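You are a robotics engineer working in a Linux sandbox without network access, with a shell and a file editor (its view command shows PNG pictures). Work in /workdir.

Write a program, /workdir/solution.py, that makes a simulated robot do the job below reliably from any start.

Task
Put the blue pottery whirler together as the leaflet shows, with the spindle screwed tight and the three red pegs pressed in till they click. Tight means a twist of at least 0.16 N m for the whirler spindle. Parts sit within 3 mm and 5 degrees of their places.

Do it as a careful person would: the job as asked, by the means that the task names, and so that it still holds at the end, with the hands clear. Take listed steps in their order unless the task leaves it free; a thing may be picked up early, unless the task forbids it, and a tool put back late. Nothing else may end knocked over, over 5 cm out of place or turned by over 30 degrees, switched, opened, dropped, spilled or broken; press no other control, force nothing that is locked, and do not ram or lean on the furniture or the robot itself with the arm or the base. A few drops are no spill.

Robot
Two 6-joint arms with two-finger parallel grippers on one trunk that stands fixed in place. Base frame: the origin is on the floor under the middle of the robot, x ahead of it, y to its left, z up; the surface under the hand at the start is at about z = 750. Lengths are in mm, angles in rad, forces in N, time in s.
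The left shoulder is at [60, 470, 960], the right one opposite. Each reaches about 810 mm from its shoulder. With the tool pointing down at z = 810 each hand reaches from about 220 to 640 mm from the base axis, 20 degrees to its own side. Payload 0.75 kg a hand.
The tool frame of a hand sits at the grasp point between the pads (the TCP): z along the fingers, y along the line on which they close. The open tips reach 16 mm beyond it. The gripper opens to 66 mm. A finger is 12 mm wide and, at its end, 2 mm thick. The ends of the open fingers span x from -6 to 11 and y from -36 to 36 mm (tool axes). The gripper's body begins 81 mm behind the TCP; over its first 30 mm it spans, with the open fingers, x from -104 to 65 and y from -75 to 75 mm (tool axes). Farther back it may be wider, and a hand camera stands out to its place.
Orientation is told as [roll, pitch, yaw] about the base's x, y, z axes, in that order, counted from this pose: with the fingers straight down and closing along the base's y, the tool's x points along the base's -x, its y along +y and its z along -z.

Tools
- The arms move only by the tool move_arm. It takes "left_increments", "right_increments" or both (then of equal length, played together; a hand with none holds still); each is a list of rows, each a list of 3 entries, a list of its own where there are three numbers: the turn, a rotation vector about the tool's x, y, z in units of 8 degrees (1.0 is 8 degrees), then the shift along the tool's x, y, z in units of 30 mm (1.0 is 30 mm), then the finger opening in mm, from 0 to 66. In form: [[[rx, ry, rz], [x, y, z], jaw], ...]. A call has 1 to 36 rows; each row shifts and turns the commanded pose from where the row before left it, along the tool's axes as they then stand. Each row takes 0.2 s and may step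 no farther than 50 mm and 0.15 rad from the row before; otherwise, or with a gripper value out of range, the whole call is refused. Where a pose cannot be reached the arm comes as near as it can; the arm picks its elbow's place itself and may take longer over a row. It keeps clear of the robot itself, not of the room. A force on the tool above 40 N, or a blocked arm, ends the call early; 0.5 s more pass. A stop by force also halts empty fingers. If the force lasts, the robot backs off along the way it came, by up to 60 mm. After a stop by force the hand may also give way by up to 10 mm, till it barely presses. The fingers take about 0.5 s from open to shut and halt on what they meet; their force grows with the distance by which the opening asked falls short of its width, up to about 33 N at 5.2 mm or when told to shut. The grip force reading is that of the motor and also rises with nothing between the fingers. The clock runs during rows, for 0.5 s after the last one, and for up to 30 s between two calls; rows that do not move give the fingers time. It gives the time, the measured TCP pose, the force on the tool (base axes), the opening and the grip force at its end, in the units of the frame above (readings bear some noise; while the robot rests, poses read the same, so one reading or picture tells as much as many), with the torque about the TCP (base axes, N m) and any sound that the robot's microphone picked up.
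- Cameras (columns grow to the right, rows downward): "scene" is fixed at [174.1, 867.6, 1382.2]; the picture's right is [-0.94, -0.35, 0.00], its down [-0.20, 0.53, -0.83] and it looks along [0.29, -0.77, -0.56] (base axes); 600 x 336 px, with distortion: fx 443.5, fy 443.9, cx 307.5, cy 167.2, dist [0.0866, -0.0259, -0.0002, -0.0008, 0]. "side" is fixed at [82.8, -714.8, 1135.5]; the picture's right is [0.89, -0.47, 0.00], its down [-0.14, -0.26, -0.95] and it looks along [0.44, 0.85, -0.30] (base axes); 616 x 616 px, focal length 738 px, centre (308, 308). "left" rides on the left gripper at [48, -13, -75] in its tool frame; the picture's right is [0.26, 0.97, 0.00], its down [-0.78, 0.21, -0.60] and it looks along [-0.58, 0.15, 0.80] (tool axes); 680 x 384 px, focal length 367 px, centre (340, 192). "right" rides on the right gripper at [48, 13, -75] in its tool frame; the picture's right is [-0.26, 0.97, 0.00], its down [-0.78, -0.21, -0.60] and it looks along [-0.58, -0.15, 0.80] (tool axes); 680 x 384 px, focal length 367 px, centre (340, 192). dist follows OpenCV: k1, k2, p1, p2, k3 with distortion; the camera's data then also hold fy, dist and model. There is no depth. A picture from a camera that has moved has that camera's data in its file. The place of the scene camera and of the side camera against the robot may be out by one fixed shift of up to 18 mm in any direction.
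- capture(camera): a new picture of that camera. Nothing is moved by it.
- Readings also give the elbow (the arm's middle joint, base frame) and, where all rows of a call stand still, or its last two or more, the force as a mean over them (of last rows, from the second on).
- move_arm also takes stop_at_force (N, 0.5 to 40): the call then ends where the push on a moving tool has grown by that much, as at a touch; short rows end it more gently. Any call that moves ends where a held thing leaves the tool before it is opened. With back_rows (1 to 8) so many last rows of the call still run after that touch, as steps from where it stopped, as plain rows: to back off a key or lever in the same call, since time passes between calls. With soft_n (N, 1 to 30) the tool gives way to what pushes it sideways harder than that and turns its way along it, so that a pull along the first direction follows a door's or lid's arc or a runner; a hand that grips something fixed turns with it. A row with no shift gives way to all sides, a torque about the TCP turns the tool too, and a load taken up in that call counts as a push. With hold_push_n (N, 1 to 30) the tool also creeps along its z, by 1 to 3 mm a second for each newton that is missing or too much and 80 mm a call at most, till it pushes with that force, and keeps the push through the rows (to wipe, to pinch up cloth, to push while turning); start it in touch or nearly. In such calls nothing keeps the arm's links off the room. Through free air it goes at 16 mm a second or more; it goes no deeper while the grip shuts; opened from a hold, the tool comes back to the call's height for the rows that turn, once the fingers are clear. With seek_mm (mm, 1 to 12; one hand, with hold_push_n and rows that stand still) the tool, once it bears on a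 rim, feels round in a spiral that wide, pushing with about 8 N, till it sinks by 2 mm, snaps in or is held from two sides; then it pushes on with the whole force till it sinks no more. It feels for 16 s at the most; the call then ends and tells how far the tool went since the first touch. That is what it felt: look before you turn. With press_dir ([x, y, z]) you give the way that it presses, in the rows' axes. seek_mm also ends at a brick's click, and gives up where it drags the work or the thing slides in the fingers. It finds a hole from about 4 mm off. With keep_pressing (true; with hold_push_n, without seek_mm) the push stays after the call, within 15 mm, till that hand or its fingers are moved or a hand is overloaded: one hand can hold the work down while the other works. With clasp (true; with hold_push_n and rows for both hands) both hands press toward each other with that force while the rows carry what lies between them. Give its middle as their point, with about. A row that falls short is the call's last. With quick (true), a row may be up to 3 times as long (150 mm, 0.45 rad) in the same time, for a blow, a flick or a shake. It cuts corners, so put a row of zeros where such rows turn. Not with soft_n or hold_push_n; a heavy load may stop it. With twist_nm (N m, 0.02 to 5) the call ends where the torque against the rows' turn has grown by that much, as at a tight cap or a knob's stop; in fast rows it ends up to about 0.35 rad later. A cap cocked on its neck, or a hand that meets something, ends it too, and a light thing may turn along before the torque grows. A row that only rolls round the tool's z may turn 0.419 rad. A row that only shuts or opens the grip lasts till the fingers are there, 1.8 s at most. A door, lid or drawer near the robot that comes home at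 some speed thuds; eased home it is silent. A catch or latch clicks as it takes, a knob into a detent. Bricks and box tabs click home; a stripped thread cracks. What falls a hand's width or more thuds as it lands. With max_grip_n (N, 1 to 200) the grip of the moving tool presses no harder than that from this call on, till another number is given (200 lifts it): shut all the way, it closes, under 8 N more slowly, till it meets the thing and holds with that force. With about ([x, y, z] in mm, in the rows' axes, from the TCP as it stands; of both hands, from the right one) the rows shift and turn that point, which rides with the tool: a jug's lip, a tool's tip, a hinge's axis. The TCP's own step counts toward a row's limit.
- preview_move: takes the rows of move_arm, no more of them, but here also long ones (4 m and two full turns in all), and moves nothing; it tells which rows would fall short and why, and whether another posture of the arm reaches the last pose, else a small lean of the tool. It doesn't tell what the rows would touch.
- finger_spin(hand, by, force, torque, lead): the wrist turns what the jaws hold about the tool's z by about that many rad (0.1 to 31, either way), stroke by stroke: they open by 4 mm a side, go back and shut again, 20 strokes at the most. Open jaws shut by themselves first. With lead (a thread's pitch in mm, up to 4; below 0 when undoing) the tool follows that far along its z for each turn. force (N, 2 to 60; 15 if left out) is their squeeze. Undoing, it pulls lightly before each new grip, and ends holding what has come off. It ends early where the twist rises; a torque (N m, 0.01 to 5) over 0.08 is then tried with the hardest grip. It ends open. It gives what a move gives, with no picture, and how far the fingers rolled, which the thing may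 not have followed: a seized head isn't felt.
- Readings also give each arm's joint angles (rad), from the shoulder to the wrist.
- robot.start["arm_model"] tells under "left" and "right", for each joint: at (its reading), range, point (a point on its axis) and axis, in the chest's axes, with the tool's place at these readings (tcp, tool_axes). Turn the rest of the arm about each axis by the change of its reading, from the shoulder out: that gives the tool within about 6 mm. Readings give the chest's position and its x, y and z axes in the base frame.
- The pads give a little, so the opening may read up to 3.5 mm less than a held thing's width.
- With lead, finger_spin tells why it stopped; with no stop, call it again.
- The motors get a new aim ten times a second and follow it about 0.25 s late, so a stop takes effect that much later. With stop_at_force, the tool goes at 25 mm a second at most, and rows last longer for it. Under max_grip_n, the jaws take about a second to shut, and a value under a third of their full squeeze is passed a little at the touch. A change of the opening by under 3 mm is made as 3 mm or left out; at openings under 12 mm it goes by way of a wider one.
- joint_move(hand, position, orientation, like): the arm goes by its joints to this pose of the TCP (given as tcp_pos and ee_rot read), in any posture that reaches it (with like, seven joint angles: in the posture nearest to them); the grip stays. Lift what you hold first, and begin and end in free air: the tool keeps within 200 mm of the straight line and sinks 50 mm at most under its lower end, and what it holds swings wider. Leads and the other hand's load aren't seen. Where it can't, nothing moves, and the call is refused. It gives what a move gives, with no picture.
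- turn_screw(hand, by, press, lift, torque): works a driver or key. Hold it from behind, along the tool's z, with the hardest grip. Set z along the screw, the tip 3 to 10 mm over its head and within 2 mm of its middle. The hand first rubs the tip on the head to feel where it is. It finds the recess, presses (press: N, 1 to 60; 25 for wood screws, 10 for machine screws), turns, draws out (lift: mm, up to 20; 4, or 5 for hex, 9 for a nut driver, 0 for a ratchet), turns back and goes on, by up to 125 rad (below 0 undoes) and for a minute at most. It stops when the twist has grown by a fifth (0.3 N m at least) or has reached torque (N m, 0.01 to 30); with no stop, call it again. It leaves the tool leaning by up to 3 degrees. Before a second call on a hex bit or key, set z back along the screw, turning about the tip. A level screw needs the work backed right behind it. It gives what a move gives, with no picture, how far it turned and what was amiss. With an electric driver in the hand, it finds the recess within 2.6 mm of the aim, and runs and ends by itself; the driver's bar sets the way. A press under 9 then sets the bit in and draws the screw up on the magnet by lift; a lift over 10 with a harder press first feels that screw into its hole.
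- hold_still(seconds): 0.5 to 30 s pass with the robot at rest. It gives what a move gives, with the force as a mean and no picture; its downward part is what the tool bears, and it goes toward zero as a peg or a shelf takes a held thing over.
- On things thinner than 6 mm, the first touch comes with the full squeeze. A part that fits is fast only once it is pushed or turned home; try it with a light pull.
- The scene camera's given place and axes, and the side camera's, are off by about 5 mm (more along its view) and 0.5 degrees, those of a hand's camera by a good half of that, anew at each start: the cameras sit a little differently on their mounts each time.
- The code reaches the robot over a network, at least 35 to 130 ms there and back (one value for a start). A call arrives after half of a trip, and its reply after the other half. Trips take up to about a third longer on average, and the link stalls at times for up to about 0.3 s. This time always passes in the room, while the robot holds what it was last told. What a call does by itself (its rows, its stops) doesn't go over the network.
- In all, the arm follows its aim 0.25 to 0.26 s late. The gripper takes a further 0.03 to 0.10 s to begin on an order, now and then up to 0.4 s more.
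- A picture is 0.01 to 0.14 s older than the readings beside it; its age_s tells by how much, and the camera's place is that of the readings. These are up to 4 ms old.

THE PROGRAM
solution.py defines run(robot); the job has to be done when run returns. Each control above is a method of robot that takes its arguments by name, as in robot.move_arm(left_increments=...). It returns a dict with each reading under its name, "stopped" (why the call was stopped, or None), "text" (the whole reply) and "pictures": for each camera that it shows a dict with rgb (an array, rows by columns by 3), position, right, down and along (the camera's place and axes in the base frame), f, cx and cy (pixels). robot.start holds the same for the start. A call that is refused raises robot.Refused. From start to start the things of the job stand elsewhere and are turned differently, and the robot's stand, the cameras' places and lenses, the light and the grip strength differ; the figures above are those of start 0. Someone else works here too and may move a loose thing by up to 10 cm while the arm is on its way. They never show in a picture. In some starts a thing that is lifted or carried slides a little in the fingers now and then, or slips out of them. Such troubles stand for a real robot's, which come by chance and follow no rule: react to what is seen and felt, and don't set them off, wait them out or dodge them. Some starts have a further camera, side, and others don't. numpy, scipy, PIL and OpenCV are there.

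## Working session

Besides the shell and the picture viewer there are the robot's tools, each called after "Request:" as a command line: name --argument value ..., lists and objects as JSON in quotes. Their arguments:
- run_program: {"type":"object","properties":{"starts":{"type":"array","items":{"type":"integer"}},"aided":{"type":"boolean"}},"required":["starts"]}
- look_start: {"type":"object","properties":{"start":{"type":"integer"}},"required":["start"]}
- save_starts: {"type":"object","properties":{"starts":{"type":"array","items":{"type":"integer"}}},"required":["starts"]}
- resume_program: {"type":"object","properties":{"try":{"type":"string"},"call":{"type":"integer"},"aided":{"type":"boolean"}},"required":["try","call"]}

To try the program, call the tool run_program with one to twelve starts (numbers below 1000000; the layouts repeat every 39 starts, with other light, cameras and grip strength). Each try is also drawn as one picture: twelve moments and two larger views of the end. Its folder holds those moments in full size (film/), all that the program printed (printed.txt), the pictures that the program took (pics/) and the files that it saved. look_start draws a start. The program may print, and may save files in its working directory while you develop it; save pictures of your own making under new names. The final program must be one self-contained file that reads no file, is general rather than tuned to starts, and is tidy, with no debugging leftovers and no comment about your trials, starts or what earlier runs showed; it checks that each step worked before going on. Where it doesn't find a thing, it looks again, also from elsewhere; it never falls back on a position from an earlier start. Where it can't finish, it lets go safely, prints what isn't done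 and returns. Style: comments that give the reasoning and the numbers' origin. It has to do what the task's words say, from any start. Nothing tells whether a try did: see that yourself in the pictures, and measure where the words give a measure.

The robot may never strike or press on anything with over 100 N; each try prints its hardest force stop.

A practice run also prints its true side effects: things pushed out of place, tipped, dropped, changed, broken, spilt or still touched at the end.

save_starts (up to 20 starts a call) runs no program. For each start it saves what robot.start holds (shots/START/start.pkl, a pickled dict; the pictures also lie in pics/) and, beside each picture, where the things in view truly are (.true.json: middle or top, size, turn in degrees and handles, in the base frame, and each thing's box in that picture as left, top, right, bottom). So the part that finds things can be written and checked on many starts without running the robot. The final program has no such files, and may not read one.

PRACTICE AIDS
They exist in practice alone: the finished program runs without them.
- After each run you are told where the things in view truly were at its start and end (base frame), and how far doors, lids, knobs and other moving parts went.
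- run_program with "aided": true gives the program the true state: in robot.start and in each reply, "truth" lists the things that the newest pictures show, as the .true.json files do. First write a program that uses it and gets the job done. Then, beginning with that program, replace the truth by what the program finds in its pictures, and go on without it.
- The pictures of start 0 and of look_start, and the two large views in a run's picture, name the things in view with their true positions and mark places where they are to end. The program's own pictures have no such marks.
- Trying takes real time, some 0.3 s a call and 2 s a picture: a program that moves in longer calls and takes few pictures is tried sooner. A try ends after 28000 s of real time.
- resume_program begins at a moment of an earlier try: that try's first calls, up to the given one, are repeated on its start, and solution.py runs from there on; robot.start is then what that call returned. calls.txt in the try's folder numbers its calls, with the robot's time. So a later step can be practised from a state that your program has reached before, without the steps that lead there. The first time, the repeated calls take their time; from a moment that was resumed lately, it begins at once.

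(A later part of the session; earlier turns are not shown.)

```bash
cd /workdir; cat src/p5* src/p7*
```

```text
# ---------------------------------------------------------------- arm control

# Measured on the joints: friction holds each one still until its aim is
# DEADBAND away, gravity draws it SAG off its aim, and each new aim lands JITTER
# off at random.
DEADBAND = np.array([5, 12.8, 6.5, 4, 2, 8]) / 1000
SAG = np.array([0, 10, 16, 0, 0, 0]) / 1000
JITTER = 0.003
STIFFNESS = np.array([150, 265, 215, 50, 95, 15]) * 1000.0  # N mm per rad: motor torque against lag.


class Arm(Chain):
    """Drives one arm along joint paths, making up for friction and sag."""

    def __init__(self, robot, name):
        super().__init__(name)
        self.robot, self.name = robot, name
        self.jaw, self.sag, self.deadband = OPEN, SAG, DEADBAND
        self.other = None
        self.clicked = False  # Whether a click has been heard since the last grip.
        self.load = self.hold = None  # What the fingers hold (its pose in the tool's frame), and how.
        self.wood = np.array([0.42, 0.13])  # The table's tints in this camera, till they are measured.
        self.read(robot.start)
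        self.aim, self.adrift = self.q.copy(), True

    def read(self, reply):
        told = shift(reply[self.name + '_tcp_pos'])
        told[:3, :3] = Rotation.from_euler('xyz', reply[self.name + '_ee_rot']).as_matrix()
        self.q = self.untold(told @ FINGERS_DOWN)
        self.width, self.twist = reply[self.name + '_width'], reply[self.name + '_torque'][2]
        self.reply = reply

    def report(self, reply):
        """A resting arm creeps too, so each reply is read for both."""
        self.read(reply)
        self.other.read(reply)
        self.clicked |= any(sound in str(reply.get('heard')) for sound in ('click', 'snap'))

    @property
    def pose(self):
        return self.tool(self.q)

    def rows(self, poses):
        """move_arm rows that lead through these commanded poses."""
        steps = between(np.eye(4), inv(poses[:-1]) @ poses[1:])
        return [[(step[3:] / (8 * DEG)).tolist(), (step[:3] / 30).tolist(), float(self.jaw)] for step in steps]

    def play(self, aims, **options):
        """Send joint aims as rows; tells whether all of them ran."""
        rows = self.rows(self.told(np.array([self.aim, *aims])))
        for first in range(0, len(rows), 36):
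            self.report(self.robot.move_arm(**{self.name + '_increments': rows[first:first + 36]}, **options))
            if self.reply['stopped']:
                self.aim, self.adrift = self.q.copy(), True  # A stop leaves the command about where the arm is.
                return False
        self.aim = np.array(aims[-1])
        return True

    def anchor(self):
        """Rows are only steps from the robot's command, which is about a degree off
        the readings at the start and after a stop. joint_move sets it exactly."""
        self.adrift, told = False, self.told(self.q - SAG)
        orientation = Rotation.from_matrix((told @ inv(FINGERS_DOWN))[:3, :3]).as_euler('xyz')
        self.report(self.robot.joint_move(hand=self.name, position=spot(told).tolist(), orientation=orientation.tolist(),
                                          like=self.reply[self.name + '_joint angles']))
        self.aim, self.sag = self.untold(told), SAG

    def paced(self, start, end, pace):
        """Aims from start to end, at most pace mm and pace / 330 rad apart."""
        fine = self.told(np.linspace(start, end, 20))
        steps = between(fine[:-1], fine[1:])
        effort = 19 * max(norm(steps[:, :3], axis=1).max(), 330 * norm(steps[:, 3:], axis=1).max()) / pace
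        if effort < 3:
            return list(np.linspace(start, end, int(effort) + 2)[1:])
        speeds = np.r_[0.4, np.ones(int(effort)), 0.5, 0.2]  # Ease in and out, so nothing swings.
        return list(start + np.outer(np.cumsum(speeds) / speeds.sum(), end - start))

    def go(self, path, pace, free=True, bend=0.0):
        """Go through these postures (free: touching nothing)."""
        aims, here, aim = [], self.q, self.aim
        for goal in path:
            # A moving joint's aim leads by the deadband; a resting one's sits in its middle.
            way = np.sign(goal - here) * (np.abs(goal - here) > 0.001)
            lead = way * self.deadband - self.sag + bend
            aims += self.paced(aim, goal + lead, pace)
            here, aim = goal, goal + lead
        before = self.q
        if not self.play(aims):
            raise Trouble(self.reply['stopped'])
        if free:
            # What a joint has fallen short by tells its sag and friction in this posture.
            short = np.clip(goal - self.q, -0.012, 0.012)
            stuck = np.abs(self.q - before) < 0.001
            short = np.where(stuck, way * np.maximum(np.abs(short), 0.004), short)
            self.sag = np.clip(self.sag - 0.38 * short, -0.06, 0.06)
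            self.deadband = np.clip(self.deadband + 0.15 * short * way, 0.6 * DEADBAND, 1.7 * DEADBAND)

    def levers(self, point):
        """For each joint, how a point of the tool shifts and turns per rad."""
        return between(self.pose @ shift(point), self.tool(self.q + 1e-4 * np.eye(6)) @ shift(point)) / 1e-4

    def settle(self, goal, point=(0, 0, 0), within=0.7, tries=10, height=1.0, free=True):
        """Inch on till a point of the tool is where goal has it; gives what is left of the way.

        Each joint that is moved adds its jitter, so only those are moved that gain more than
        they risk. A degree of turn counts as half a millimetre, a millimetre of height as height.
        """
        scale, tip = np.diag([1, 1, height] + [0.5 / DEG] * 3), shift(point)
        for attempt in range(tries + 1):
            miss = between(self.pose @ tip, goal @ tip) @ scale
            # Toward the end, one more step is less and less likely to do better.
            if norm(miss) < within * (1 + 2 * (attempt / tries) ** 2) or attempt == tries:
                return miss
            levers, choices = (self.levers(point) @ scale).T, []
            for chosen in grid(*[(0, 1)] * 6)[1:]:
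                steps = np.linalg.lstsq(levers * chosen, miss, rcond=0.02)[0]
                risk = (chosen * (JITTER * norm(levers, axis=0)) ** 2).sum()
                choices.append((norm(miss - levers @ steps) ** 2 + 0.4 * risk, steps))
            self.go([self.q + min(choices, key=lambda choice: choice[0])[1]], 15, free)

    def steer(self, point, step, force):
        """Shift a point of the tool a little by the shoulder, whose jitter is nearly vertical, and the smooth wrist."""
        levers = self.levers(point)[:, :3].T * [0, 1, 0, 1, 1, 0]
        self.go([self.q + np.linalg.pinv(levers, 0.05) @ step], 4, False, self.bend(force, point))

    def grip(self, jaw, rows=3, **options):
        """Set the fingers and give them time."""
        self.jaw = jaw
        return self.play([self.aim] * rows, **options)

    def bend(self, force, point):
        """How far beyond the joints their aims must lie for a point of the tool to push with this force."""
        return self.levers(point)[:, :3] @ force / STIFFNESS

    def roll(self, goal, step, **options):
        """Turn the wrist's last joint alone to this aim; tells whether it ran unstopped."""
        aims = np.tile(self.aim, (int(abs(goal - self.aim[5]) / step) + 1, 1))
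        aims[:, 5] = np.linspace(self.aim[5], goal, len(aims) + 1)[1:]
        return self.play(aims, **options)


# ------------------------------------------------------------ planning grips

class Hold:
    """One way to pinch a part, given in the part's frame; it may be spun about the part's axis.

    The pinched point is at height on that axis, and the tool is tilted about the
    line of the pinch. thickness lies between the pads, each finger stays gap off
    it on the way there, and the tips reach depth beyond that point, which lies aside
    from the pads' middle. Where room is short, the hand comes in off centre (slide)
    or across (skew), and the closing fingers bring the part round.
    """

    def __init__(self, thickness, gap, depth, height, tilt, slide=0.0, skew=0.0, cost=0.0, lengthwise=0, aside=0.0):
        self.thickness, self.pad = thickness, np.array([PAD_X + aside, 0, FINGERTIP - depth])
        self.jaw = thickness + 2 * gap + 0.4 * abs(skew)
        self.cost = cost + 0.25 * abs(slide) + 0.05 * abs(skew)
        pinch = turn(X, np.pi / 2 * lengthwise) @ FINGERS_DOWN @ turn(Y, tilt * DEG) @ shift(-self.pad)
        self.tool = shift(height * Z) @ pinch
        self.entry = shift(height * Z) @ turn(X, skew * DEG) @ shift(slide * Y) @ pinch

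    def suits(self, shape):
        """Whether the fingers miss the rest of the part, on the way in and when shut."""
        way = self.entry @ shift(np.outer([0, -8, -16, -24], Z))
        fingers = [carry(way[:, None], both_fingers(FINGER, self.jaw)),
                   carry(self.tool, both_fingers(FINGER, self.thickness + 4))]
        return min(shape.distance(points).min() for points in fingers) > 0.9


def both_ways(*sizes):
    return np.unique(np.r_[sizes, np.negative(sizes)])


def pin_holds(thickness, gap, depth, heights, cost=lambda *_: 0.0):
    """Spindle and pegs lie flat and end upright, so a tool tilted by about 45 degrees to their
    axis is equally far from the vertical at both ends of the way. Larger tilts serve to
    lay them down elsewhere."""
    plain = grid(heights, both_ways(42, 46, 50, 55, 60, 66, 78, 90, 104, 118, 132), [0], [0])
    tilts = both_ways(46, 60, 75, 90, 105, 120, 134)
    awkward = np.r_[grid(heights, tilts, both_ways(gap - 2), [0]), grid(heights[:1], tilts, [0], both_ways(18, 36))]
    return [Hold(thickness, gap, depth, height, tilt, slide, skew,
                 cost(height, tilt, skew) + 0.02 * abs(height - heights[0]))
            for height, tilt, slide, skew in np.r_[plain, awkward]]


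def spindle_cost(height, tilt, skew):
    """What speaks against a grip on the spindle: mostly that the camera could not guide the thread into the foot."""
    if height < HEX_TOP:
        # Closing fingers hardly bring the hexagon round, and a camera that hangs below it sees the hole edge on.
        return 1.0 + 1.0 * bool(skew) + 3.0 * (-70 < tilt < 0)
    end_on, foot_hidden = height > 20 and 0 < tilt < 48, 50 < tilt < 70
    return 1.0 * end_on + 0.6 * foot_hidden


def ring_holds(height):
    """On its post a ring is pinched deep; on the table there is room for the very tips only.

    The camera looks 37 degrees off the tool's axis, and places a ring best from straight above.
    """
    return [Hold(38, 7, depth, height, tilt, cost=cost + 0.8 * np.sin((tilt + 37) * DEG) ** 2)
            for depth, cost in ((height + 1.5, 0), (1.7, 1)) for tilt in both_ways(0, 8, 16, 24, 32, 40, 46)]


HOLDS = {
    # The spindle is held by its shaft or across the corners of its hexagon.
    SPINDLE: [hold for hold in pin_holds(16, 8, 4.5, [4, 14, 24], spindle_cost) + pin_holds(34.6, 6, 5, [-20], spindle_cost)
              if hold.suits(SPINDLE)],
    PEG: pin_holds(16, 7, 3.2, [5, 11]) + [Hold(42, 6, 3.5, 0, 0, cost=0.5, lengthwise=way) for way in (-1, 1)],
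    WASHER: ring_holds(3.5),
    BALL_RING: ring_holds(4.0),
    # The spokes leave room for 8 mm of fingertip beside the hub. Of a well tilted one, only the corner fits in.
    HEAD: [Hold(42, 10, 7.5, HEAD_TOP, tilt) for tilt in both_ways(0, 4, 8)]
    + [Hold(42, 10, 6, HEAD_TOP, tilt, cost=1.5) for tilt in both_ways(15, 22, 28)]
    + [Hold(42, 10, 4.3, HEAD_TOP, tilt, cost=3, aside=-tilt / 20) for tilt in both_ways(36, 43, 50)],
    FOOT: [Hold(48, 8, 4, 37, tilt) for tilt in both_ways(0, 10, 20, 30, 40, 50)],
}
LAST_LOOK = shift([14, 0, -70])  # From here, in the frame of a grip, the part shows whole.
DETOUR = 2.5  # The cost of laying a part down and taking it anew, on the scale of effort.


def effort(arm, tools, jaws, things, askew=0.4):
    """How awkward tool poses are (inf: impossible), with the ways back along the tool and straight up."""
    costs = np.full(tools.shape[:-2], np.inf)
    # Fingers that close askew to the table would scrape it with one tip.
    chosen = (tools[..., 2, 2] < -0.3) & (np.abs(tools[..., 2, 1]) < askew)
    tools, jaws = tools[chosen], np.broadcast_to(jaws, chosen.shape)[chosen]
    if len(tools):
        q = arm.solve(np.array([tools, tools @ shift(-20 * Z), shift(55 * Z) @ tools, tools @ LAST_LOOK]))
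        leeway, room = arm.leeway(q).min(0), Room(things)
        least = np.where((leeway > 0) & (np.abs(q - q[0]).max((0, 2)) < 0.7), 7.0, 0.0)
        for postures, opening, reserve in zip(q, (jaws, jaws, jaws, np.full(len(jaws), OPEN)), (0, 0, 3, 3)):
            good = least > 0.6
            if good.any():
                least[good] = np.minimum(least[good], room.clearance(arm, postures[good], opening[good]) - reserve)
        # Hand and things are placed to about 2 mm each, so less than 4 of room is a gamble.
        cost = 0.12 * (7 - least) + 0.45 * np.maximum(4 - least, 0)
        # A nearly stretched arm lands millimetres off its aims.
        cost += 3 * np.maximum(0.25 - leeway, 0) + 12 * np.maximum(LOWEST[2] + 0.1 - q[:2, :, 2].min(0), 0)
        cost += 3 * np.abs(tools[:, 2, 1]) + 0.15 * np.abs(q[0, :, 3]) + 1.3 * (np.pi - lean(tools)) ** 2
        for shunned in arm.shunned:
            cost += 1.5 * np.exp(-((between(shunned, tools) / np.repeat([10, 0.3], 3)) ** 2).sum(1))
        costs[chosen] = np.where(least > 0.6, cost, np.inf)
    return costs


def best_spins(arm, count, poses, grips, jaws, things, askew=0.4):
    """For each pose of a part and each grip: the least effort, and which of count spins about its axis gives it."""
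    spins = turn(Z, around(count))
    costs = effort(arm, poses[:, None, None] @ spins @ np.array(grips)[:, None], np.array(jaws)[:, None], things, askew)
    return costs.min(2), spins[costs.argmin(2)]


def free_places(arms, things, shape, count=20):
    """Poses in which a part could lie free on the table or the board, first those that both hands reach best."""
    room, poses = Room(things), shape.poses(around(12) if shape in (PEG, SPINDLE) else [0.0])[::len(shape.rests)]
    # What lies between the things on the table is table too.
    sides = np.concatenate([carry(thing.pose, thing.shape.skin)[:, 1] for thing in things])
    places = grid(room.front + np.arange(shape.radius + 5, 320, 14),
                  np.arange(sides.min() + shape.radius, sides.max() - shape.radius, 14), [TABLE])
    for board in room.of(BOARD) if shape is not HEAD else []:
        places = np.r_[places, carry(board.pose, grid(spread(120 - shape.radius, 20), [59 - shape.radius], [BOARD_TOP]))]
    poses = shift(places)[:, None] @ poses
    # The room round each pose is taken at the height of the part's top, clear of what it lies on.
    outlines = carry(poses, shape.skin[::4])
    outlines[..., 2] = np.maximum(outlines[..., 2], places[:, 2, None, None] + 14)
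    gaps = room.distance(outlines, table=False).min(2) * (room.distance(places + 110 * Z, table=False) > 20)[:, None]
    reach = np.max([apart(places, spot(arm.shoulder)) for arm in arms], 0)
    chosen = []
    for k in np.argsort(reach - 5 * np.minimum(gaps, 30).mean(1)):
        if len(chosen) < count and gaps[k].max() > 12 and (apart(places[k], places[chosen]) > 45).all():
            chosen.append(k)
    return poses[chosen][gaps[chosen] > 12]


def plan(arms, thing, places, now, later):
    """How to get a part to one of places: arm, hold, its spin, and where to lay the part down first (or None).

    now are the things round it at present, later those when its turn comes.
    """
    def costs(arm, poses, holds, things, grip='tool', askew=0.4):
        grips, jaws = zip(*[(getattr(hold, grip), hold.jaw) for hold in holds])
        return best_spins(arm, 6 if thing.shape is HEAD else 72, poses, grips, jaws, things, askew)

    holds, options = np.array(HOLDS[thing.shape]), []
    own = np.array([hold.cost for hold in holds])
    plain = np.array([np.array_equal(hold.tool, hold.entry) for hold in holds])
    # Holds that differ only in how the hand comes in are alike at the place.
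    _, first, alike = np.unique([hold.tool.round(3) for hold in holds], True, True, axis=0)
    alike = alike.ravel()
    puts = {arm: costs(arm, places, holds[first], later)[0].min(0)[alike] + own for arm in arms}
    for arm in arms:
        usable = np.flatnonzero(np.isfinite(puts[arm]))
        if len(usable):
            (take,), (spins,) = costs(arm, thing.pose[None], holds[usable], later, 'entry')
            k = (take + puts[arm][usable]).argmin()
            options.append((take[k] + puts[arm][usable[k]], arm, holds[usable[k]], spins[k], None))
    if not any(option[0] < 2 + DETOUR for option in options):
        rests = free_places(arms, set(now + later), thing.shape)
        onward = np.full(len(rests), 12.0)  # Even without a way on from there, another place is a gain.
        for arm in arms if len(rests) else []:
            few = np.argsort(puts[arm] + 9 * ~plain)[:6]
            onward = np.minimum(onward, (costs(arm, rests, holds[few], later, askew=0.01)[0] + puts[arm][few]).min(1))
        # From the board, or near the table's edge, a part may roll off.
        onward += spot(rests)[:, 2] > TABLE + BOARD_TOP + 4
        onward += np.maximum(Room(now).front + 70 - spot(rests)[:, 0], 0) / 60
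        for arm in arms if len(rests) else []:
            (take,), (spins,) = costs(arm, thing.pose[None], holds, now, 'entry')
            order = np.argsort(take + own)[:np.isfinite(take).sum()]
            few = order[np.sort(np.unique(alike[order], return_index=True)[1])[:12]]
            if not len(few):
                continue
            totals = (take + own)[few] + costs(arm, rests, holds[few], now, askew=0.01)[0] + onward[:, None] + DETOUR
            where, k = np.unravel_index(totals.argmin(), totals.shape)
            options.append((totals.min(), arm, holds[few[k]], spins[few[k]], rests[where]))
    total, *best = min(options, key=lambda option: option[0], default=[np.inf])
    TRACE('plan', thing, total, *best)
    if np.isinf(total):
        raise Hemmed(thing, 'cannot be gripped as it seems to lie')
    return best
```

```bash
cd /workdir; cat src/p6*
```

```text
# ------------------------------------------- looking: calibration and search

WORK_AREA = 220, 300  # The parts are laid out up to this far in x and y from a point just right of the foot.


def area(step, *heights):
    """Places all over the stretch that the hands can reach, on the table or this high over it."""
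    return grid(np.arange(200, 760, step), np.arange(-400, 580, step), TABLE + np.array(heights or [0]))


def ray(pixel):
    """A pixel's direction in a hand camera's frame."""
    return unit(np.r_[np.array(pixel) - (340, 192), 367.4])


def resting(shape):
    """How well a part's pose is known from the top it rests on, before a fit; the spindle lies at a slant."""
    height, tilt = {PEG: (1.5, 0.7), SPINDLE: (1.5, 5)}.get(shape, (0.7, 0.5))
    return doubt([10, 10, height, tilt, tilt, 15])


class Eyes:
    """Moves the hands about to look: calibrates the arms and finds the parts."""

    def __init__(self, robot):
        self.robot, self.room = robot, Room(unknown=HEAD_TOP + 10, wall=540.0)
        self.left, self.right = Arm(robot, 'left'), Arm(robot, 'right')
        self.left.other, self.right.other = self.right, self.left
        views = [View(robot.start['pictures'][arm.name], arm) for arm in (self.left, self.right)]
        self.optics = views[0]  # Both cameras are built alike, so any view tells what another would show.
        # A hand whose camera gives a blank picture cannot be calibrated, so it stays out of the work.
        self.views = [view for view in views if view.rgb.std() > 8]
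        self.arms = [view.arm for view in self.views]
        self.foot, self.work_area = None, area(10).mean(0)
        self.chance = np.random.default_rng(0)

    def travel(self, arm, goal):
        """Take the arm to a posture; the other one waits out of the way."""
        for mover, target in ((arm.other, PARKED), (arm, goal)):
            if np.abs(mover.q - target).max() > (0.06 if mover is not arm else 0.001):
                if mover.adrift and not mover.load and self.room.clearance(mover, mover.q[None], mover.width)[0] > 15:
                    mover.anchor()
                route = self.room.route(mover, target)
                if route is None:
                    raise Trouble(f'no free way for the {mover.name} hand')
                mover.go(*route)

    def look(self, arm):
        view = View(self.robot.capture(camera=arm.name)['pictures'][arm.name], arm)
        self.views = self.views[-30:] + [view]
        return view

    def stands(self, arm, target, distances, steepest=90, flattest=40, count=1500):
        """Random postures in which the target shows between the open fingertips."""
        pick = self.chance.uniform
        aim = ray((340, 125))
        cameras = (shift(target) @ turn(Z, pick(-np.pi, np.pi, count))
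                   @ turn(Y, (90 - pick(flattest, steepest, count)) * DEG) @ shift(np.outer(pick(*distances, count), Z))
                   @ turn(Z, pick(-np.pi, np.pi, count)) @ FINGERS_DOWN @ turn(np.cross(aim, Z)))
        q = arm.solve(cameras @ inv(arm.lens()))
        return q[arm.leeway(q) > 0.03]

    def go_to_best(self, arm, postures, costs, margin=20.0):
        """Go to the cheapest of the postures that is clear and can be got to; an empty hand opens there."""
        order = np.argsort(costs)[:400]
        for first in range(0, len(order), 40):
            batch = postures[order[first:first + 40]]
            for goal in batch[self.room.clearance(arm, batch, OPEN, arm.load) > margin][:4]:
                if self.room.route(arm, goal) is not None:
                    self.travel(arm, goal)
                    if arm.jaw != OPEN and not arm.load:
                        arm.grip(OPEN)
                    return True
        return False

    # The fingertips give each camera's place on its hand, and the foot, seen from
    # several sides, gives the joints' zeros: in truth it stays where it is.

    def see_fingers(self, arm, view):
        """The middle of the open fingertips in the camera's frame."""
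        view.free[:] = 1
        guess = best_poses([view], OpenFingers, view.tool[None], grid(*[spread(12, 2)] * 3), 1.5, 1)[0][1]
        fit = Fit(OpenFingers, guess, [view], doubt([5, 5, 5, 0.3, 0.3, 0.3]), 2)
        if fit.match < 0.5:
            return None
        arm.error[6:9] += (spot(view.tool) - spot(fit.pose)) @ view.tool[:3, :3]
        return carry(inv(view.camera) @ fit.pose, FINGERTIP * Z[None])[0]

    def see_foot(self, view):
        """The foot's fit in a view whose place may still be centimetres off, or None."""
        loose = doubt([30, 30, 30, 5, 5, 0.1])
        fits = [Fit(FOOT, pose, [view], loose, 6)
                for height in (-20, -7, 7, 20) for _, pose in scan([view], [view.free], FOOT, area(6, height), 6)[:1]]
        fits = [fit for fit in fits if fit.match > 0.4 and fit.tint > 0.45 and fit.visible > 0.45]
        if not fits:
            return None
        # The dome's outline fits nearly as well at other tilts, so those are tried too.
        best = max(fits, key=lambda fit: fit.match * fit.visible ** 0.3)
        fits = [Fit(FOOT, nudge(best.pose, np.r_[0, 0, 0, tilt]), [view], loose, 4) for tilt in circle(3 * DEG, 0, 4)]
        best = max(fits + [best], key=lambda fit: fit.match)
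        return best if best.match > 0.68 else None

    def adjust(self, tips, sightings):
        """Least squares for both arms' errors and the foot's place; gives the covariance and each sighting's misfit."""
        size = len(ERROR_SIZES)
        scales = np.r_[ERROR_SIZES, ERROR_SIZES, 100, 100]
        owners, q, seen, weights = (np.array(column) for column in zip(*sightings))

        def misfits(state):
            values, rows, feet = state * scales, [state[:-2]], seen.copy()
            for arm, error in ((self.left, values[:size]), (self.right, values[size:-2])):
                if tips.get(arm) is not None:
                    rows.append((carry(arm.lens(error), tips[arm][None])[0] - FINGERTIP * Z) / 0.35)
                if arm in owners:
                    feet[owners == arm] = arm.camera(q[owners == arm], error) @ seen[owners == arm]
            off = np.c_[spot(feet) - np.r_[values[-2:], TABLE], -feet[:, 1, 2], feet[:, 0, 2]]
            return np.concatenate(rows + [(weights @ off[..., None]).ravel()])

        state = np.r_[self.left.error, self.right.error, self.foot.middle[:2]] / scales
        for _ in range(5):
            misfit = misfits(state)
            slopes = np.array([misfits(state + 1e-4 * step) - misfit for step in np.eye(len(state))]).T / 1e-4
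            trust = 1 / (1 + (misfit / 4) ** 2)  # A poor sighting must not drag the rest along.
            covariance = inv(slopes.T @ (slopes * trust[:, None]) + 1e-6 * np.eye(len(state)))
            state -= covariance @ slopes.T @ (trust * misfit)
        values = state * scales
        self.left.error, self.right.error = values[:size], values[size:-2]
        self.foot.pose = shift(np.r_[values[-2:], TABLE])
        return covariance * np.outer(scales, scales), norm(misfit[-5 * len(q):].reshape(-1, 5), axis=1)

    def telling_stands(self, arm, covariance):
        """Postures to see the foot from, and how little each would tell about this arm."""
        size = len(ERROR_SIZES)
        own = np.r_[np.arange(size) + (size if arm is self.right else 0), -2, -1]
        q = self.stands(arm, self.foot.middle, (215, 400), flattest=28, count=5000)[:500]
        seen = inv(arm.camera(q)) @ self.foot.pose
        slopes = [between(self.foot.pose, arm.camera(q, arm.error + 1e-3 * step) @ seen) / 1e-3 / step.sum()
                  for step in np.diag(ERROR_SIZES)]
        slopes = np.stack(slopes + [np.tile(-axis, (len(q), 1)) for axis in np.eye(6)[:2]], 2)
        noise = np.outer(norm(spot(seen), axis=1) / 250, [0.4, 0.4, 0.6, 0.3 * DEG, 0.3 * DEG])
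        slopes = slopes[:, :5] / noise[..., None]
        gain = np.linalg.slogdet(np.eye(5) + slopes @ covariance[np.ix_(own, own)] @ slopes.transpose(0, 2, 1))[1]
        return q, 0.15 * np.abs(q - arm.q).max(1) - gain

    def calibrate(self):
        if self.left not in self.arms:
            raise Lost('the camera of the left hand, which has to turn the spindle, shows nothing')
        self.learn_wood()
        tips = {arm: self.see_fingers(arm, view) for arm, view in zip(self.arms, self.views)}
        for _ in range(3):
            self.learn_wood()
            self.find_foot()
            if self.sight_foot(tips):
                return self.learn_wood()
            # Sightings that keep disagreeing mean that the foot was moved meanwhile.
            self.views = [self.look(arm) for arm in self.arms]
            for arm in self.arms:
                arm.error = np.r_[np.zeros(6), arm.error[6:9], np.zeros(9)]
        raise Trouble('the arms could not be calibrated on the foot')

    def sight_foot(self, tips, wanted=8):
        """Gather sightings till each arm has enough that agree; tells whether it has."""
        sightings, covariance = [], np.diag(np.r_[ERROR_SIZES, ERROR_SIZES, 30, 30] ** 2)
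        for _ in range(3 * wanted + 2):
            counts = {arm: sum(sighting[0] is arm for sighting in sightings) for arm in self.arms}
            arm = self.right if counts.get(self.right, wanted) < wanted else self.left
            if counts[arm] >= wanted:
                return True
            # At first the hand may be 30 mm from where it seems to be.
            if not self.go_to_best(arm, *self.telling_stands(arm, covariance), margin=45 if counts[arm] < 2 else 22):
                break
            view = self.look(arm)
            self.learn_wood()  # The first picture may have shown little of the table, or that in glare.
            fit = self.see_foot(view)
            if fit:
                sightings.append((arm, view.q, inv(view.camera) @ fit.pose, self.weights(fit, view)))
                covariance, misfits = self.adjust(tips, sightings)
                TRACE('calib', arm, fit, misfits.max())
                if counts[arm] >= 4 and misfits.max() > 7:  # Five errors of size 1 make about 2.2.
                    del sightings[misfits.argmax()]
                    covariance, _ = self.adjust(tips, sightings)
        return False

    @staticmethod
    def weights(fit, view):
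        """What turns a sighting's errors in place and tilt into independent ones of size 1."""
        # Edges are good to about half a pixel; the joints' readings to 0.15 mm and 0.05 degrees.
        covariance = inv(fit.knowledge / 0.5 ** 2 + doubt([30, 30, 30, 5, 5, 0.1]))[:5, :5]
        sight = spot(fit.pose) - view.eye
        covariance[:3, :3] += (0.15 ** 2 + (0.05 * DEG * norm(sight)) ** 2) * np.eye(3) + np.outer(sight, sight) / 1e6
        covariance[3:, 3:] += (0.15 * DEG) ** 2 * np.eye(2)
        return inv(np.linalg.cholesky(covariance))

    def learn_wood(self):
        """Bring the views up to date, and take the table's colour in each camera from them."""
        for view in self.views:
            view.place()
        for arm in self.arms:
            tints = np.hstack([view.wood() for view in self.views if view.arm is arm])
            if tints.shape[1] > 50:
                arm.wood = np.median(tints, 1)

    def find_foot(self):
        """The foot roughly, from the newest pictures or else from further ones."""
        self.room.things, self.room.wall = [], 540.0
        views = self.views
        for _ in range(14):
            fits = [fit for fit in map(self.see_foot, views) if fit]
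            if fits:
                place = spot(max(fits, key=lambda fit: fit.match * fit.visible).pose)
                self.foot = Thing(FOOT, shift(np.r_[place[:2], TABLE]))
                # The leaflet cannot stand nearer than the foot's far rim.
                self.room.things, self.room.wall, self.work_area = [self.foot], place[0] + 80, place - 40 * Y
                return
            views = [self.explore(self.views, area(10), self.work_area)]
        raise Trouble('the foot is nowhere to be seen')

    def explore(self, views, wanted, centre):
        """Take the picture that shows most of those wanted places which the views have not, first near centre."""
        def shown(camera, mask):
            # A place counts only if a part on it would show whole, from near and steep enough.
            local = carry(inv(camera), wanted + 10 * Z)
            inland = cv2.distanceTransform(np.pad(mask[1:-1, 1:-1], 1), cv2.DIST_L2, 3)
            room = self.optics.look_up(inland, self.optics.pixels(local)) * local[..., 2] / self.optics.focal
            distance = norm(local, axis=-1)
            return np.clip(room / 30, 0, 1) * (distance < 500) * (spot(camera)[..., 2:] - TABLE > 0.6 * distance)

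        large = [thing for thing in self.room.things if thing.shape in (FOOT, HEAD, LEAFLET)]
        need = (Room(large).distance(wanted + 20 * Z, table=False) > 0) / (1 + (apart(wanted, centre) / 400) ** 2)
        need *= np.where((np.abs(wanted - self.work_area)[:, :2] < WORK_AREA).all(1), 1, 0.03)
        for view in views:
            bare = view.look_up(view.beside(large), view.project(wanted + 10 * Z))
            need *= 1 - (0.2 + 0.55 * bare) * shown(view.camera, view.free)
        options = []
        for arm in self.arms:
            targets = wanted[self.chance.choice(len(wanted), 2000, p=(need + 1e-9) / (need + 1e-9).sum())]
            q = self.stands(arm, targets, (300, 440), flattest=45, count=2000)[:150]
            if len(q):
                cameras = arm.camera(q)
                gain = shown(cameras, self.optics.between_fingers(arm)) @ need
                for view in views[-3:]:  # Only views from different sides tell a part's height.
                    gain *= 1 - 0.4 * np.exp(-(norm(spot(cameras) - view.eye, axis=1) / 130) ** 2)
                # A hand that holds something is better left at rest.
                options.append((-gain / (1 + 0.05 * np.abs(q - arm.q).max(1) + 2 * bool(arm.load)), q, arm))
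        for costs, q, arm in sorted(options, key=lambda option: option[0].min()):
            if self.go_to_best(arm, q, costs):
                return self.look(arm)
        raise Trouble('no place to look from')

    def find_leaflet(self):
        places = grid(self.foot.middle[0] + np.arange(80, 340, 8), np.arange(-250, 450, 12), [TABLE])
        poses = turn(Z, SHEET.headings) @ LEANING
        for _ in range(4):
            guess = best_poses(self.views, SHEET, poses, places, 7, 1)[0][1]
            fit = Fit(SHEET, guess, self.views, doubt([20, 20, 1, 0.5, 0.5, 5]), 10)
            TRACE('leaflet', fit)
            if fit.match > 0.4 and fit.tint > 0.45:
                self.room.things.append(Thing(LEAFLET, fit.pose))
                return
            self.explore([], places[places[:, 0] < self.foot.middle[0] + 230][::5], self.foot.middle)
        raise Trouble('the leaflet is nowhere to be seen')

    def search(self, shape, views, places, count):
        """Up to count new parts of this shape that two or more of the views agree on."""
        known = [thing for thing in self.room.things if thing.shape is not BOARD]
        hiding = [] if shape in THICKNESS else known
        masks = [view.beside(hiding) for view in views]
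        step, levels, candidates = STEPS[shape], np.unique(places[:, 2]), []
        guesses = []
        for score, guess in scan(views, masks, RIM if shape is HEAD else shape, places, step):
            if score > 0.45 and all(norm((spot(guess) - spot(other)) / [14, 14, 6]) > 1 for other in guesses):
                guesses.append(guess)
        guesses = guesses[:2 + (count + 1) * len(levels)]
        # Which way round a pin lies shows only in the finer search.
        if shape in (PEG, SPINDLE):
            guesses += [guess @ (END_FOR_END if shape is PEG else turn(X, np.pi)) for guess in guesses]
        for guess in guesses:
            body = carry(guess, shape.skin)
            best = showing_best(views, masks, body, 3)
            if len(best) < 2:
                continue
            # The search is done again, finer, in the views that show just this place.
            headings = shape.headings
            if shape in (PEG, SPINDLE):
                headings = np.arctan2(guess[1, 2], guess[0, 2]) + spread(10, 5) * DEG
            place = np.r_[spot(guess)[:2], levels[np.abs(levels - body[:, 2].min()).argmin()]]
            nearby = place + grid(*[spread(3 * step, 2)] * 2, [0])
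            score, guess = best_poses(best, shape, shape.poses(headings), nearby, 1.8, 1)[0]
            fit = Fit(shape, guess, [view.past(hiding) for view in best], resting(shape))
            # The cameras' places are a little off; a part that nearly rests on its top does rest on it.
            off = between(guess, fit.pose)
            rests = abs(off[2]) < 3.2 and abs(lean(fit.pose) - lean(guess)) < 4 * DEG
            thing = Thing(shape, nudge(guess, off * [1, 1, 0, 0, 0, 1]) if rests else fit.pose, fit.match)
            # Someone may have moved it meanwhile, so the newest picture of the place must agree.
            newest = max(showing_best(views, masks, body, 8), key=views.index)
            latest = Fit(shape, fit.pose, [newest.past(hiding)], resting(shape))
            TRACE('search', score, fit, len(best), rests, latest)
            if fit.match > 0.42 and score + fit.match > 1.12 and fit.tint > 0.5 and latest.match + latest.tint > 0.8:
                candidates.append((score + fit.worth, thing))
        found = []
        # A part also fits fairly well a little farther along the line of sight, so the best fits go first.
        for _, thing in sorted(candidates, key=lambda candidate: -candidate[0]):
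            if all(other.distance(carry(thing.pose, shape.skin)).min() > -4 and norm(other.middle - thing.middle) > 14
                   and (other.shape is not shape or shape not in THICKNESS or apart(other.middle, thing.middle) > 30)
                   for other in known + found):
                found.append(thing)
        return found[:count]

    def search_fallen(self, shape, views, places):
        """The best fit of a part that lies on a known thing, leans or stands on end, its middle near places; or None."""
        known = Room([thing for thing in self.room.things if thing.shape is not LEAFLET])
        # Known parts of its own kind would lend it their colour and edges.
        twins = [thing for thing in known.things if thing.shape is shape or {shape, thing.shape} <= set(THICKNESS)]
        views = [view.past(twins) for view in views]
        masks, step, fits = [view.free for view in views], STEPS[shape] + 1, []
        gaps = np.minimum(known.distance(places, table=False), places[:, 2] - TABLE)
        places = places[(gaps > 0.35 * (shape.high - shape.low).min()) & (gaps < shape.radius)]
        for _, guess in scan(views, masks, RIM if shape is HEAD else shape, places, step, fallen=True)[:16]:
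            best = showing_best(views, masks, carry(guess, shape.skin), 3)
            middle = carry(guess, shape.middle[None])[0]
            if len(best) < 2 or any(norm(thing.middle - middle) < 11 for thing in known.things):
                continue
            spins = turn(Z, {HEAD: HEAD.headings[::2], SPINDLE: around(24)[:4]}.get(shape, [0.0]))
            tilts = turn(np.r_[[0 * Z], circle(7 * DEG, 0, 6)])
            poses = (guess @ shift(shape.middle) @ tilts[:, None] @ spins @ shift(-shape.middle)).reshape(-1, 4, 4)
            _, guess = best_poses(best, shape, poses, grid(*[spread(step, step / 2)] * 3), 1.5, 1)[0]
            fit = Fit(shape, guess, best, doubt([10, 10, 10, 15, 15, 15]))
            body = carry(fit.pose, shape.skin)
            gap = min(known.distance(body, table=False).min(), body[:, 2].min() - TABLE)
            TRACE('fallen', fit, gap)
            # It has to touch what bears it, and cannot be sunk in it.
            if -4 < gap < 5 and fit.tint > 0.5 and fit.visible > 0.5:
                fits.append(fit)
        return max(fits, key=lambda fit: fit.match, default=None)

    def find_board(self, ring, views):
        """The board's pose, from a ring that sits on one of its posts; or None."""
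        poses = (turn(Z, BOARD.headings)[:, None] @ shift(-POSTS)).reshape(-1, 4, 4)
        place = np.r_[spot(ring.pose)[:2], TABLE + POST_TOP]
        views = showing_best(views, [view.free for view in views], place + circle(60, 0, 12), 4)
        scores = np.mean([view.rate(BOARD, poses, place[None], 3)[:, 0] for view in views], 0)
        fits = [Fit(BOARD, shift(place) @ poses[k], views, resting(BOARD), 4) for k in np.argsort(-scores)[:5]]
        fit = max(fits, key=lambda fit: fit.match)
        TRACE('board', scores.max(), fit)
        return fit.pose if fit.match > 0.35 else None

    def survey(self):
        """Look about till every part is found."""
        room = self.room
        if not room.of(LEAFLET):
            self.find_leaflet()
        for attempt in range(10):
            for _ in range(3):
                self.explore(self.views, area(12), self.work_area)
            # Older pictures are at odds with newer ones if something was moved.
            views = self.views[-9:] if attempt % 3 == 2 else self.views
            for shape, count in PARTS.items():
                heights = [0] if shape not in THICKNESS else [POST_TOP] if attempt < 2 else RING_LEVELS
                if len(room.of(shape)) < count:
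                    room.things += self.search(shape, views, area(STEPS[shape], *heights), count - len(room.of(shape)))
            for ring in filter(on_post, room.things):
                pose = None if room.of(BOARD) else self.find_board(ring, views)
                room.things += [] if pose is None else [Thing(BOARD, pose)]
            if room.of(BOARD) and all(len(room.of(shape)) == count for shape, count in PARTS.items()):
                room.unknown = 25.0
                return
        raise Lost('not all parts could be found')

    def look_for(self, shape, heights, near, tall=HEAD_TOP, fallen=False):
        """Look about, round near and then farther, for one more part of this shape; gives its pose and the views."""
        views, unknown, wanted, resting_on = [], self.room.unknown, area(12), area(STEPS[shape], *heights)
        for board in self.room.of(BOARD) if shape in (PEG, SPINDLE) else []:
            resting_on = np.r_[resting_on, resting_on[board.distance(resting_on + 9 * Z) < 0] + BOARD_TOP * Z]
        self.room.unknown = tall + 10
        try:
            for turn_number, reach in enumerate((125, 125, 125, 220, 400, 900, 900)):
                for _ in range(2 if reach < 300 else 4):
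                    views.append(self.explore(views, wanted[apart(wanted, near) < reach], near))
                found = self.search(shape, views, resting_on[apart(resting_on, near) < reach], 1)
                # A part that fits its usual rests badly or not at all may have come to lie aslant.
                if fallen and (found[0].match < 0.6 if found else turn_number):
                    centre, radius, least = ((found[0].middle, 35, found[0].match) if found else
                                             (near, min(reach, 260), 0.62 - 0.03 * turn_number))
                    places = area(STEPS[shape] + 1, *np.arange(4, 150, STEPS[shape] + 1))
                    fit = self.search_fallen(shape, views, places[apart(places, centre) < radius])
                    found = [fit] if fit and fit.match > least else found
                if found:
                    return found[0].pose, views
        finally:
            self.room.unknown = unknown
        raise Lost(f'the {shape.name} is nowhere to be seen')


def on_post(thing):
    return thing.shape in THICKNESS and abs(spot(thing.pose)[2] - TABLE - POST_TOP) < 3.5 and lean(thing.pose) < 5 * DEG


PARTS = {HEAD: 1, PEG: 3, WASHER: 2, BALL_RING: 1, SPINDLE: 1}
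STEPS = {FOOT: 6, HEAD: 5, SPINDLE: 4, PEG: 3, WASHER: 3, BALL_RING: 3}  # The search's grid for each part.
RING_LEVELS = [0, BOARD_TOP, POST_TOP]
```

```bash
cd /workdir; cat src/p8*
```

```text
# ------------------------------------------------------ taking and laying down

ASTRAY = 5.5  # A load that is this far beside where it was aimed has slid off, not in.


class Hands(Eyes):
    """Takes parts up, lowers them onto things and lets them go."""

    def line(self, arm, goal, pace=20.0, **options):
        """Move the tool straight to a pose."""
        start = arm.pose
        step = between(start, goal)
        shares = np.linspace(0, 1, 2 + int(norm(step[:3]) / 28))[1:]
        arm.go(arm.solve(nudge(start, np.outer(shares, step))), pace, **options)

    def besides(self, thing):
        return [other for other in self.room.things if other is not thing]

    @staticmethod
    def refit(thing, view, reach=8.0, turns=(0.0,), prior=None):
        """Fit a standing or lying part to a new view, near where it was."""
        poses = nudge(thing.pose, np.outer(turns, np.eye(6)[5]))
        offsets = grid(spread(reach, 1.3), spread(reach, 1.3), [0])
        guess = best_poses([view], thing.shape, poses, offsets, 1.2, 1)[0][1]
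        return Fit(thing.shape, guess, [view], resting(thing.shape) if prior is None else prior, 2)

    def grasp(self, arm, thing, hold, spin):
        """Look at a part from close by and grip it."""
        arm.jaw = OPEN
        arm.shunned.append(thing.pose @ spin @ hold.entry)  # Till it has worked.
        self.travel(arm, arm.solve(thing.pose @ spin @ hold.entry @ LAST_LOOK))
        turns = spread(12, 6) * DEG if thing.shape in (PEG, SPINDLE, HEAD) else [0.0]
        # Other pegs would lend a peg their colour, and the foot is partly hidden by what is on it.
        view = self.look(arm).past([other for other in self.besides(thing) if other.shape is PEG or thing.shape is FOOT])
        fit = self.refit(thing, view, turns=turns)
        TRACE('before', thing, fit)
        if thing.shape is PEG and self.refit(Thing(PEG, fit.pose @ END_FOR_END), view, 2).worth > fit.worth:
            raise Missing(thing, 'seems to lie the other way round')
        if fit.match < 0.5 or fit.tint < 0.45:
            raise Missing(thing)
        thing.pose = fit.pose if thing.shape is HEAD else aligned(fit.pose, thing.pose)
        goal = thing.pose @ spin @ hold.entry
        arm.jaw = hold.jaw
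        self.line(arm, goal @ shift(-18 * Z))
        arm.settle(goal @ shift(-14 * Z), hold.pad, 1.3)
        self.line(arm, goal @ shift(-1 * Z), 8, free=False)
        miss = arm.settle(goal, hold.pad, 1.3, tries=4, free=False)
        TRACE('at', miss[:3], arm.force)
        if norm(miss[:3]) > 4.5:
            raise Trouble(f'the fingers are held up on their way to the {thing.shape.name}')
        arm.grip(0, 4)
        TRACE('gripped', arm.width, between(arm.pose, goal)[:3], arm.force)
        self.room.things.remove(thing)
        # Where the hand has missed its aim, the part lies off it the other way, except between the pads.
        off = spot(inv(arm.pose) @ goal) * [1, 0, 1]
        arm.load, arm.hold, arm.bare_sag = Thing(thing.shape, shift(off) @ inv(spin @ hold.tool)), hold, arm.sag
        arm.load.part, arm.clicked = thing, False
        if not self.holds(arm):
            self.let_go(arm, thing.pose)
            raise Missing(thing, 'is not between the fingers')
        arm.shunned.pop()

    def take(self, arm, thing, hold, spin):
        self.grasp(arm, thing, hold, spin)
        self.line(arm, shift(55 * Z) @ arm.pose)
        TRACE('lifted', arm.width, arm.force, arm.sag * 1000)
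        self.check_grip(arm)

    @staticmethod
    def holds(arm):
        # The pads give by up to 3.5, and a hexagon may turn from its corners onto its flats.
        return -7 < arm.width - arm.hold.thickness < 3.5

    def check_grip(self, arm):
        if not self.holds(arm):
            raise Trouble(f'the {arm.load.shape.name} has slipped')

    def see_load(self, arm, view):
        """Fit the held part to a view; tells whether it has moved. It can only slide or swing between the pads."""
        load, pad, views = arm.load, arm.hold.pad, [view]
        swings = view.tool @ shift(pad) @ turn(Y, spread(20, 4) * DEG) @ shift(-pad) @ load.pose
        rolls = turn(Z, spread(30, 10) * DEG if load.shape is SPINDLE else [0.0])
        offsets = grid(spread(9, 1), [0], spread(7.5, 1.5)) @ view.tool[:3, :3].T
        if load.shape is PEG:
            # Seen end on, a peg is easily mixed up with the bosses and pegs behind it, so its red edges count twice.
            alone = view.past(self.room.of(PEG), load=False)
            views = [alone, alone.only('red')]
        pinched = doubt([3, 0.5, 3, 1, 6, 1], view.tool)
        guesses = best_poses(views, load.shape, (swings[:, None] @ rolls).reshape(-1, 4, 4), offsets, 0.8, 5)
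        # That search favours poses that the fingers hide little of, so the small changes get one of their own.
        guesses += best_poses(views, load.shape, swings[3:-3], offsets[norm(offsets, axis=1) < 2.6], 0.8, 1)
        fits = [Fit(load.shape, guess, views, pinched, 1.5) for _, guess in guesses]
        # Mostly it sits as before, so a fit that asks for a change has to be the better by that much.
        before = view.tool @ load.pose
        fits.append(Fit(load.shape, before, views, doubt([0.02] * 6), 1.5))
        fit = max(fits, key=lambda fit: fit.worth - norm(between(before, fit.pose) / np.repeat([100, 2], 3)))
        TRACE('load', load, inv(view.tool) @ fit.pose, fit)
        if load.shape is PEG and Fit(PEG, fit.pose @ END_FOR_END, views, pinched, 2.5).worth > fit.worth + 0.05:
            load.pose = load.pose @ END_FOR_END
            raise Trouble('the peg is held the wrong way round')
        if fit.match < 0.45 or (load.shape is PEG and fit.tint < 0.75):
            raise Trouble(f'the {load.shape.name} does not lie in the fingers as it should')
        load.pose = view.load.pose = inv(view.tool) @ fit.pose
        return norm(spot(fit.pose) - spot(before)) > 2.5 or fit.pose[:3, 2] @ before[:3, 2] < np.cos(4 * DEG)

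    def best_put(self, arm, places):
        """The one of places that the load is best put at, spun as suits the hand."""
        count = 3 if arm.load.shape is HEAD else 72
        costs, spins = best_spins(arm, count, places, [inv(arm.load.pose)], [arm.hold.jaw], self.room.things)
        if np.isinf(costs.min(initial=np.inf)):
            raise Trouble(f'no way to put the {arm.load.shape.name} down')
        return places[costs.argmin()] @ spins[costs.argmin(), 0]

    @staticmethod
    def hover(arm, place, point, within):
        """Bring a point of the load to where place has it, or a little over or under."""
        arm.settle(place @ inv(arm.load.pose), carry(arm.load.pose, point[None])[0], within, height=0.35)
        TRACE('hover', between(place @ shift(point), arm.pose @ arm.load.pose @ shift(point))[:3])

    @staticmethod
    def feel_in(arm, place, point):
        """Lower a point of the load plumb into an opening that it meets at place; gives its offset from there.

        Where the rim holds it up, it feels round in a spiral with a push of a few newtons;
        about 7 N would swing it in the pads. Under a push the arm slides outward more readily
        than inward, so it starts a millimetre toward its shoulder.
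        """
        held, inward = carry(arm.load.pose, point[None]), unit((spot(arm.shoulder) - spot(place)) * [1, 1, 0])

        def offset():
            return (carry(arm.pose, held) - carry(place, point[None]))[0]

        here, plumb, stalls, probes = offset(), inward, 0, 0
        # The spindle comes to rest on its thread, only 2 deep.
        while here[2] > -4.5 and norm(here[:2]) < ASTRAY and stalls < {SPINDLE: 3, PEG: 7}.get(arm.load.shape, 12):
            probe = (0.9 + 0.17 * probes) * carry(turn(Z, 150 * DEG * (stalls - 1)), inward[None])[0] * bool(probes)
            across = (plumb + probe - here) * [1, 1, 0]
            push = (1.5 + 0.15 * stalls) * bool(stalls)
            arm.steer(held[0], across - (1.5 if stalls else 3) * Z, push * (unit(probe) - Z))
            before, here = here, offset()
            if here[2] > before[2] - 0.6:
                stalls, probes = stalls + 1, probes + (here[2] < 3)
            elif probes:
                plumb, probes = here if here[2] < -0.5 else plumb, 0
            TRACE('dip', here, probe[:2], arm.force, arm.width)
        return here

    def lower(self, arm, place, low, step=4.0):
        """Step the load straight down till it is at low over its place or sinks no more; gives its height."""
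        def height():
            return spot(arm.pose @ arm.load.pose)[2] - spot(place)[2]

        stalls = 0
        while height() > low and stalls < 3:
            before = height()
            # A stalled step is repeated a little longer, which pushes a few newtons harder.
            aim = max(before - step, low - 2) - 1.5 * stalls
            self.line(arm, shift(aim * Z) @ place @ inv(arm.load.pose), 10, free=False)
            stalls = stalls + 1 if height() > before - 0.7 else 0
            TRACE('lower', spot(arm.pose @ arm.load.pose) - spot(place), arm.force, arm.width, arm)
        return height()

    def let_go(self, arm, pose):
        """Open the fingers, note the part at pose, and back off along the tool."""
        thing, tool = arm.load.part, arm.pose
        arm.grip(arm.hold.jaw, 4)
        thing.pose, arm.load, arm.sag = pose, None, arm.bare_sag
        self.room.things.append(thing)
        TRACE('released', between(tool, arm.pose)[:3])
        self.line(arm, tool @ shift(-24 * Z), 12)
        arm.jaw = OPEN
        self.line(arm, tool @ LAST_LOOK)

    def lay_down(self, arm, rests):
        """Lay the load on the table, in the handiest of these poses."""
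        on_table = rests[spot(rests)[:, 2] < TABLE + BOARD_TOP]  # From the board a part may roll off.
        # Where the fingertips reach below the part, it has to fall the last bit.
        # One that has swung far in the pads can only be set down aslant.
        for choice, fall, slant in ((on_table, 0, 0), (rests, 0, 0), (on_table, 7, 0), (rests, 7, 0),
                                    (on_table, 0, 20), (on_table, 0, 40), (on_table, 0, 60)):
            try:
                rest = self.best_put(arm, shift(fall * Z) @ arm.load.shape.tipped(choice, slant * DEG))
                break
            except Trouble:
                pass
        else:
            raise Trouble(f'no place to lay the {arm.load.shape.name} down')
        arm.shunned.append(rest @ inv(arm.load.pose))
        self.travel(arm, arm.solve(shift(50 * Z) @ rest @ inv(arm.load.pose)))
        self.line(arm, shift(14 * Z) @ rest @ inv(arm.load.pose))
        self.lower(arm, rest, 0.0, 7)
        arm.shunned.pop()
        part, off = arm.load.part, spot(arm.pose @ arm.load.pose) - spot(rest)
        self.let_go(arm, shift(np.r_[off[:2], -fall]) @ rest)
        if slant:
            raise Missing(part, 'had to be set down aslant')

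    def empty(self, arm):
        """Lay down whatever the hand still holds; how that sits in the fingers is no longer sure."""
        if arm.load:
            self.lay_down(arm, shift(2 * Z) @ free_places(self.arms, self.room.things, arm.load.shape))

    def back_off(self, arm):
        """After trouble, draw a hand back into the open; gives the part that has slipped out of it, if any."""
        arm.grip(arm.jaw, 2)
        gone = None
        if arm.load and (arm.width < 3 or arm.load.shape is FOOT):
            gone, held = arm.load.part, arm.pose @ arm.load.pose
            gone.pose = shift(spot(held) - spot(gone.pose)) @ gone.pose
            arm.load, arm.sag = None, arm.bare_sag
        if not arm.load and arm.jaw == 0:
            arm.grip(min(arm.width + 14, OPEN))
        for _ in range(2):
            if self.room.clearance(arm, arm.q[None], arm.width, arm.load)[0] < 14:
                # A load may be on the shaft or in a hole; empty fingers leave the way they came.
                goal = shift(40 * Z) @ arm.pose if arm.load else arm.pose @ shift(-35 * Z)
                if arm.leeway(arm.solve(goal)) > -0.1:
                    self.line(arm, goal, 12)
        return gone
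```

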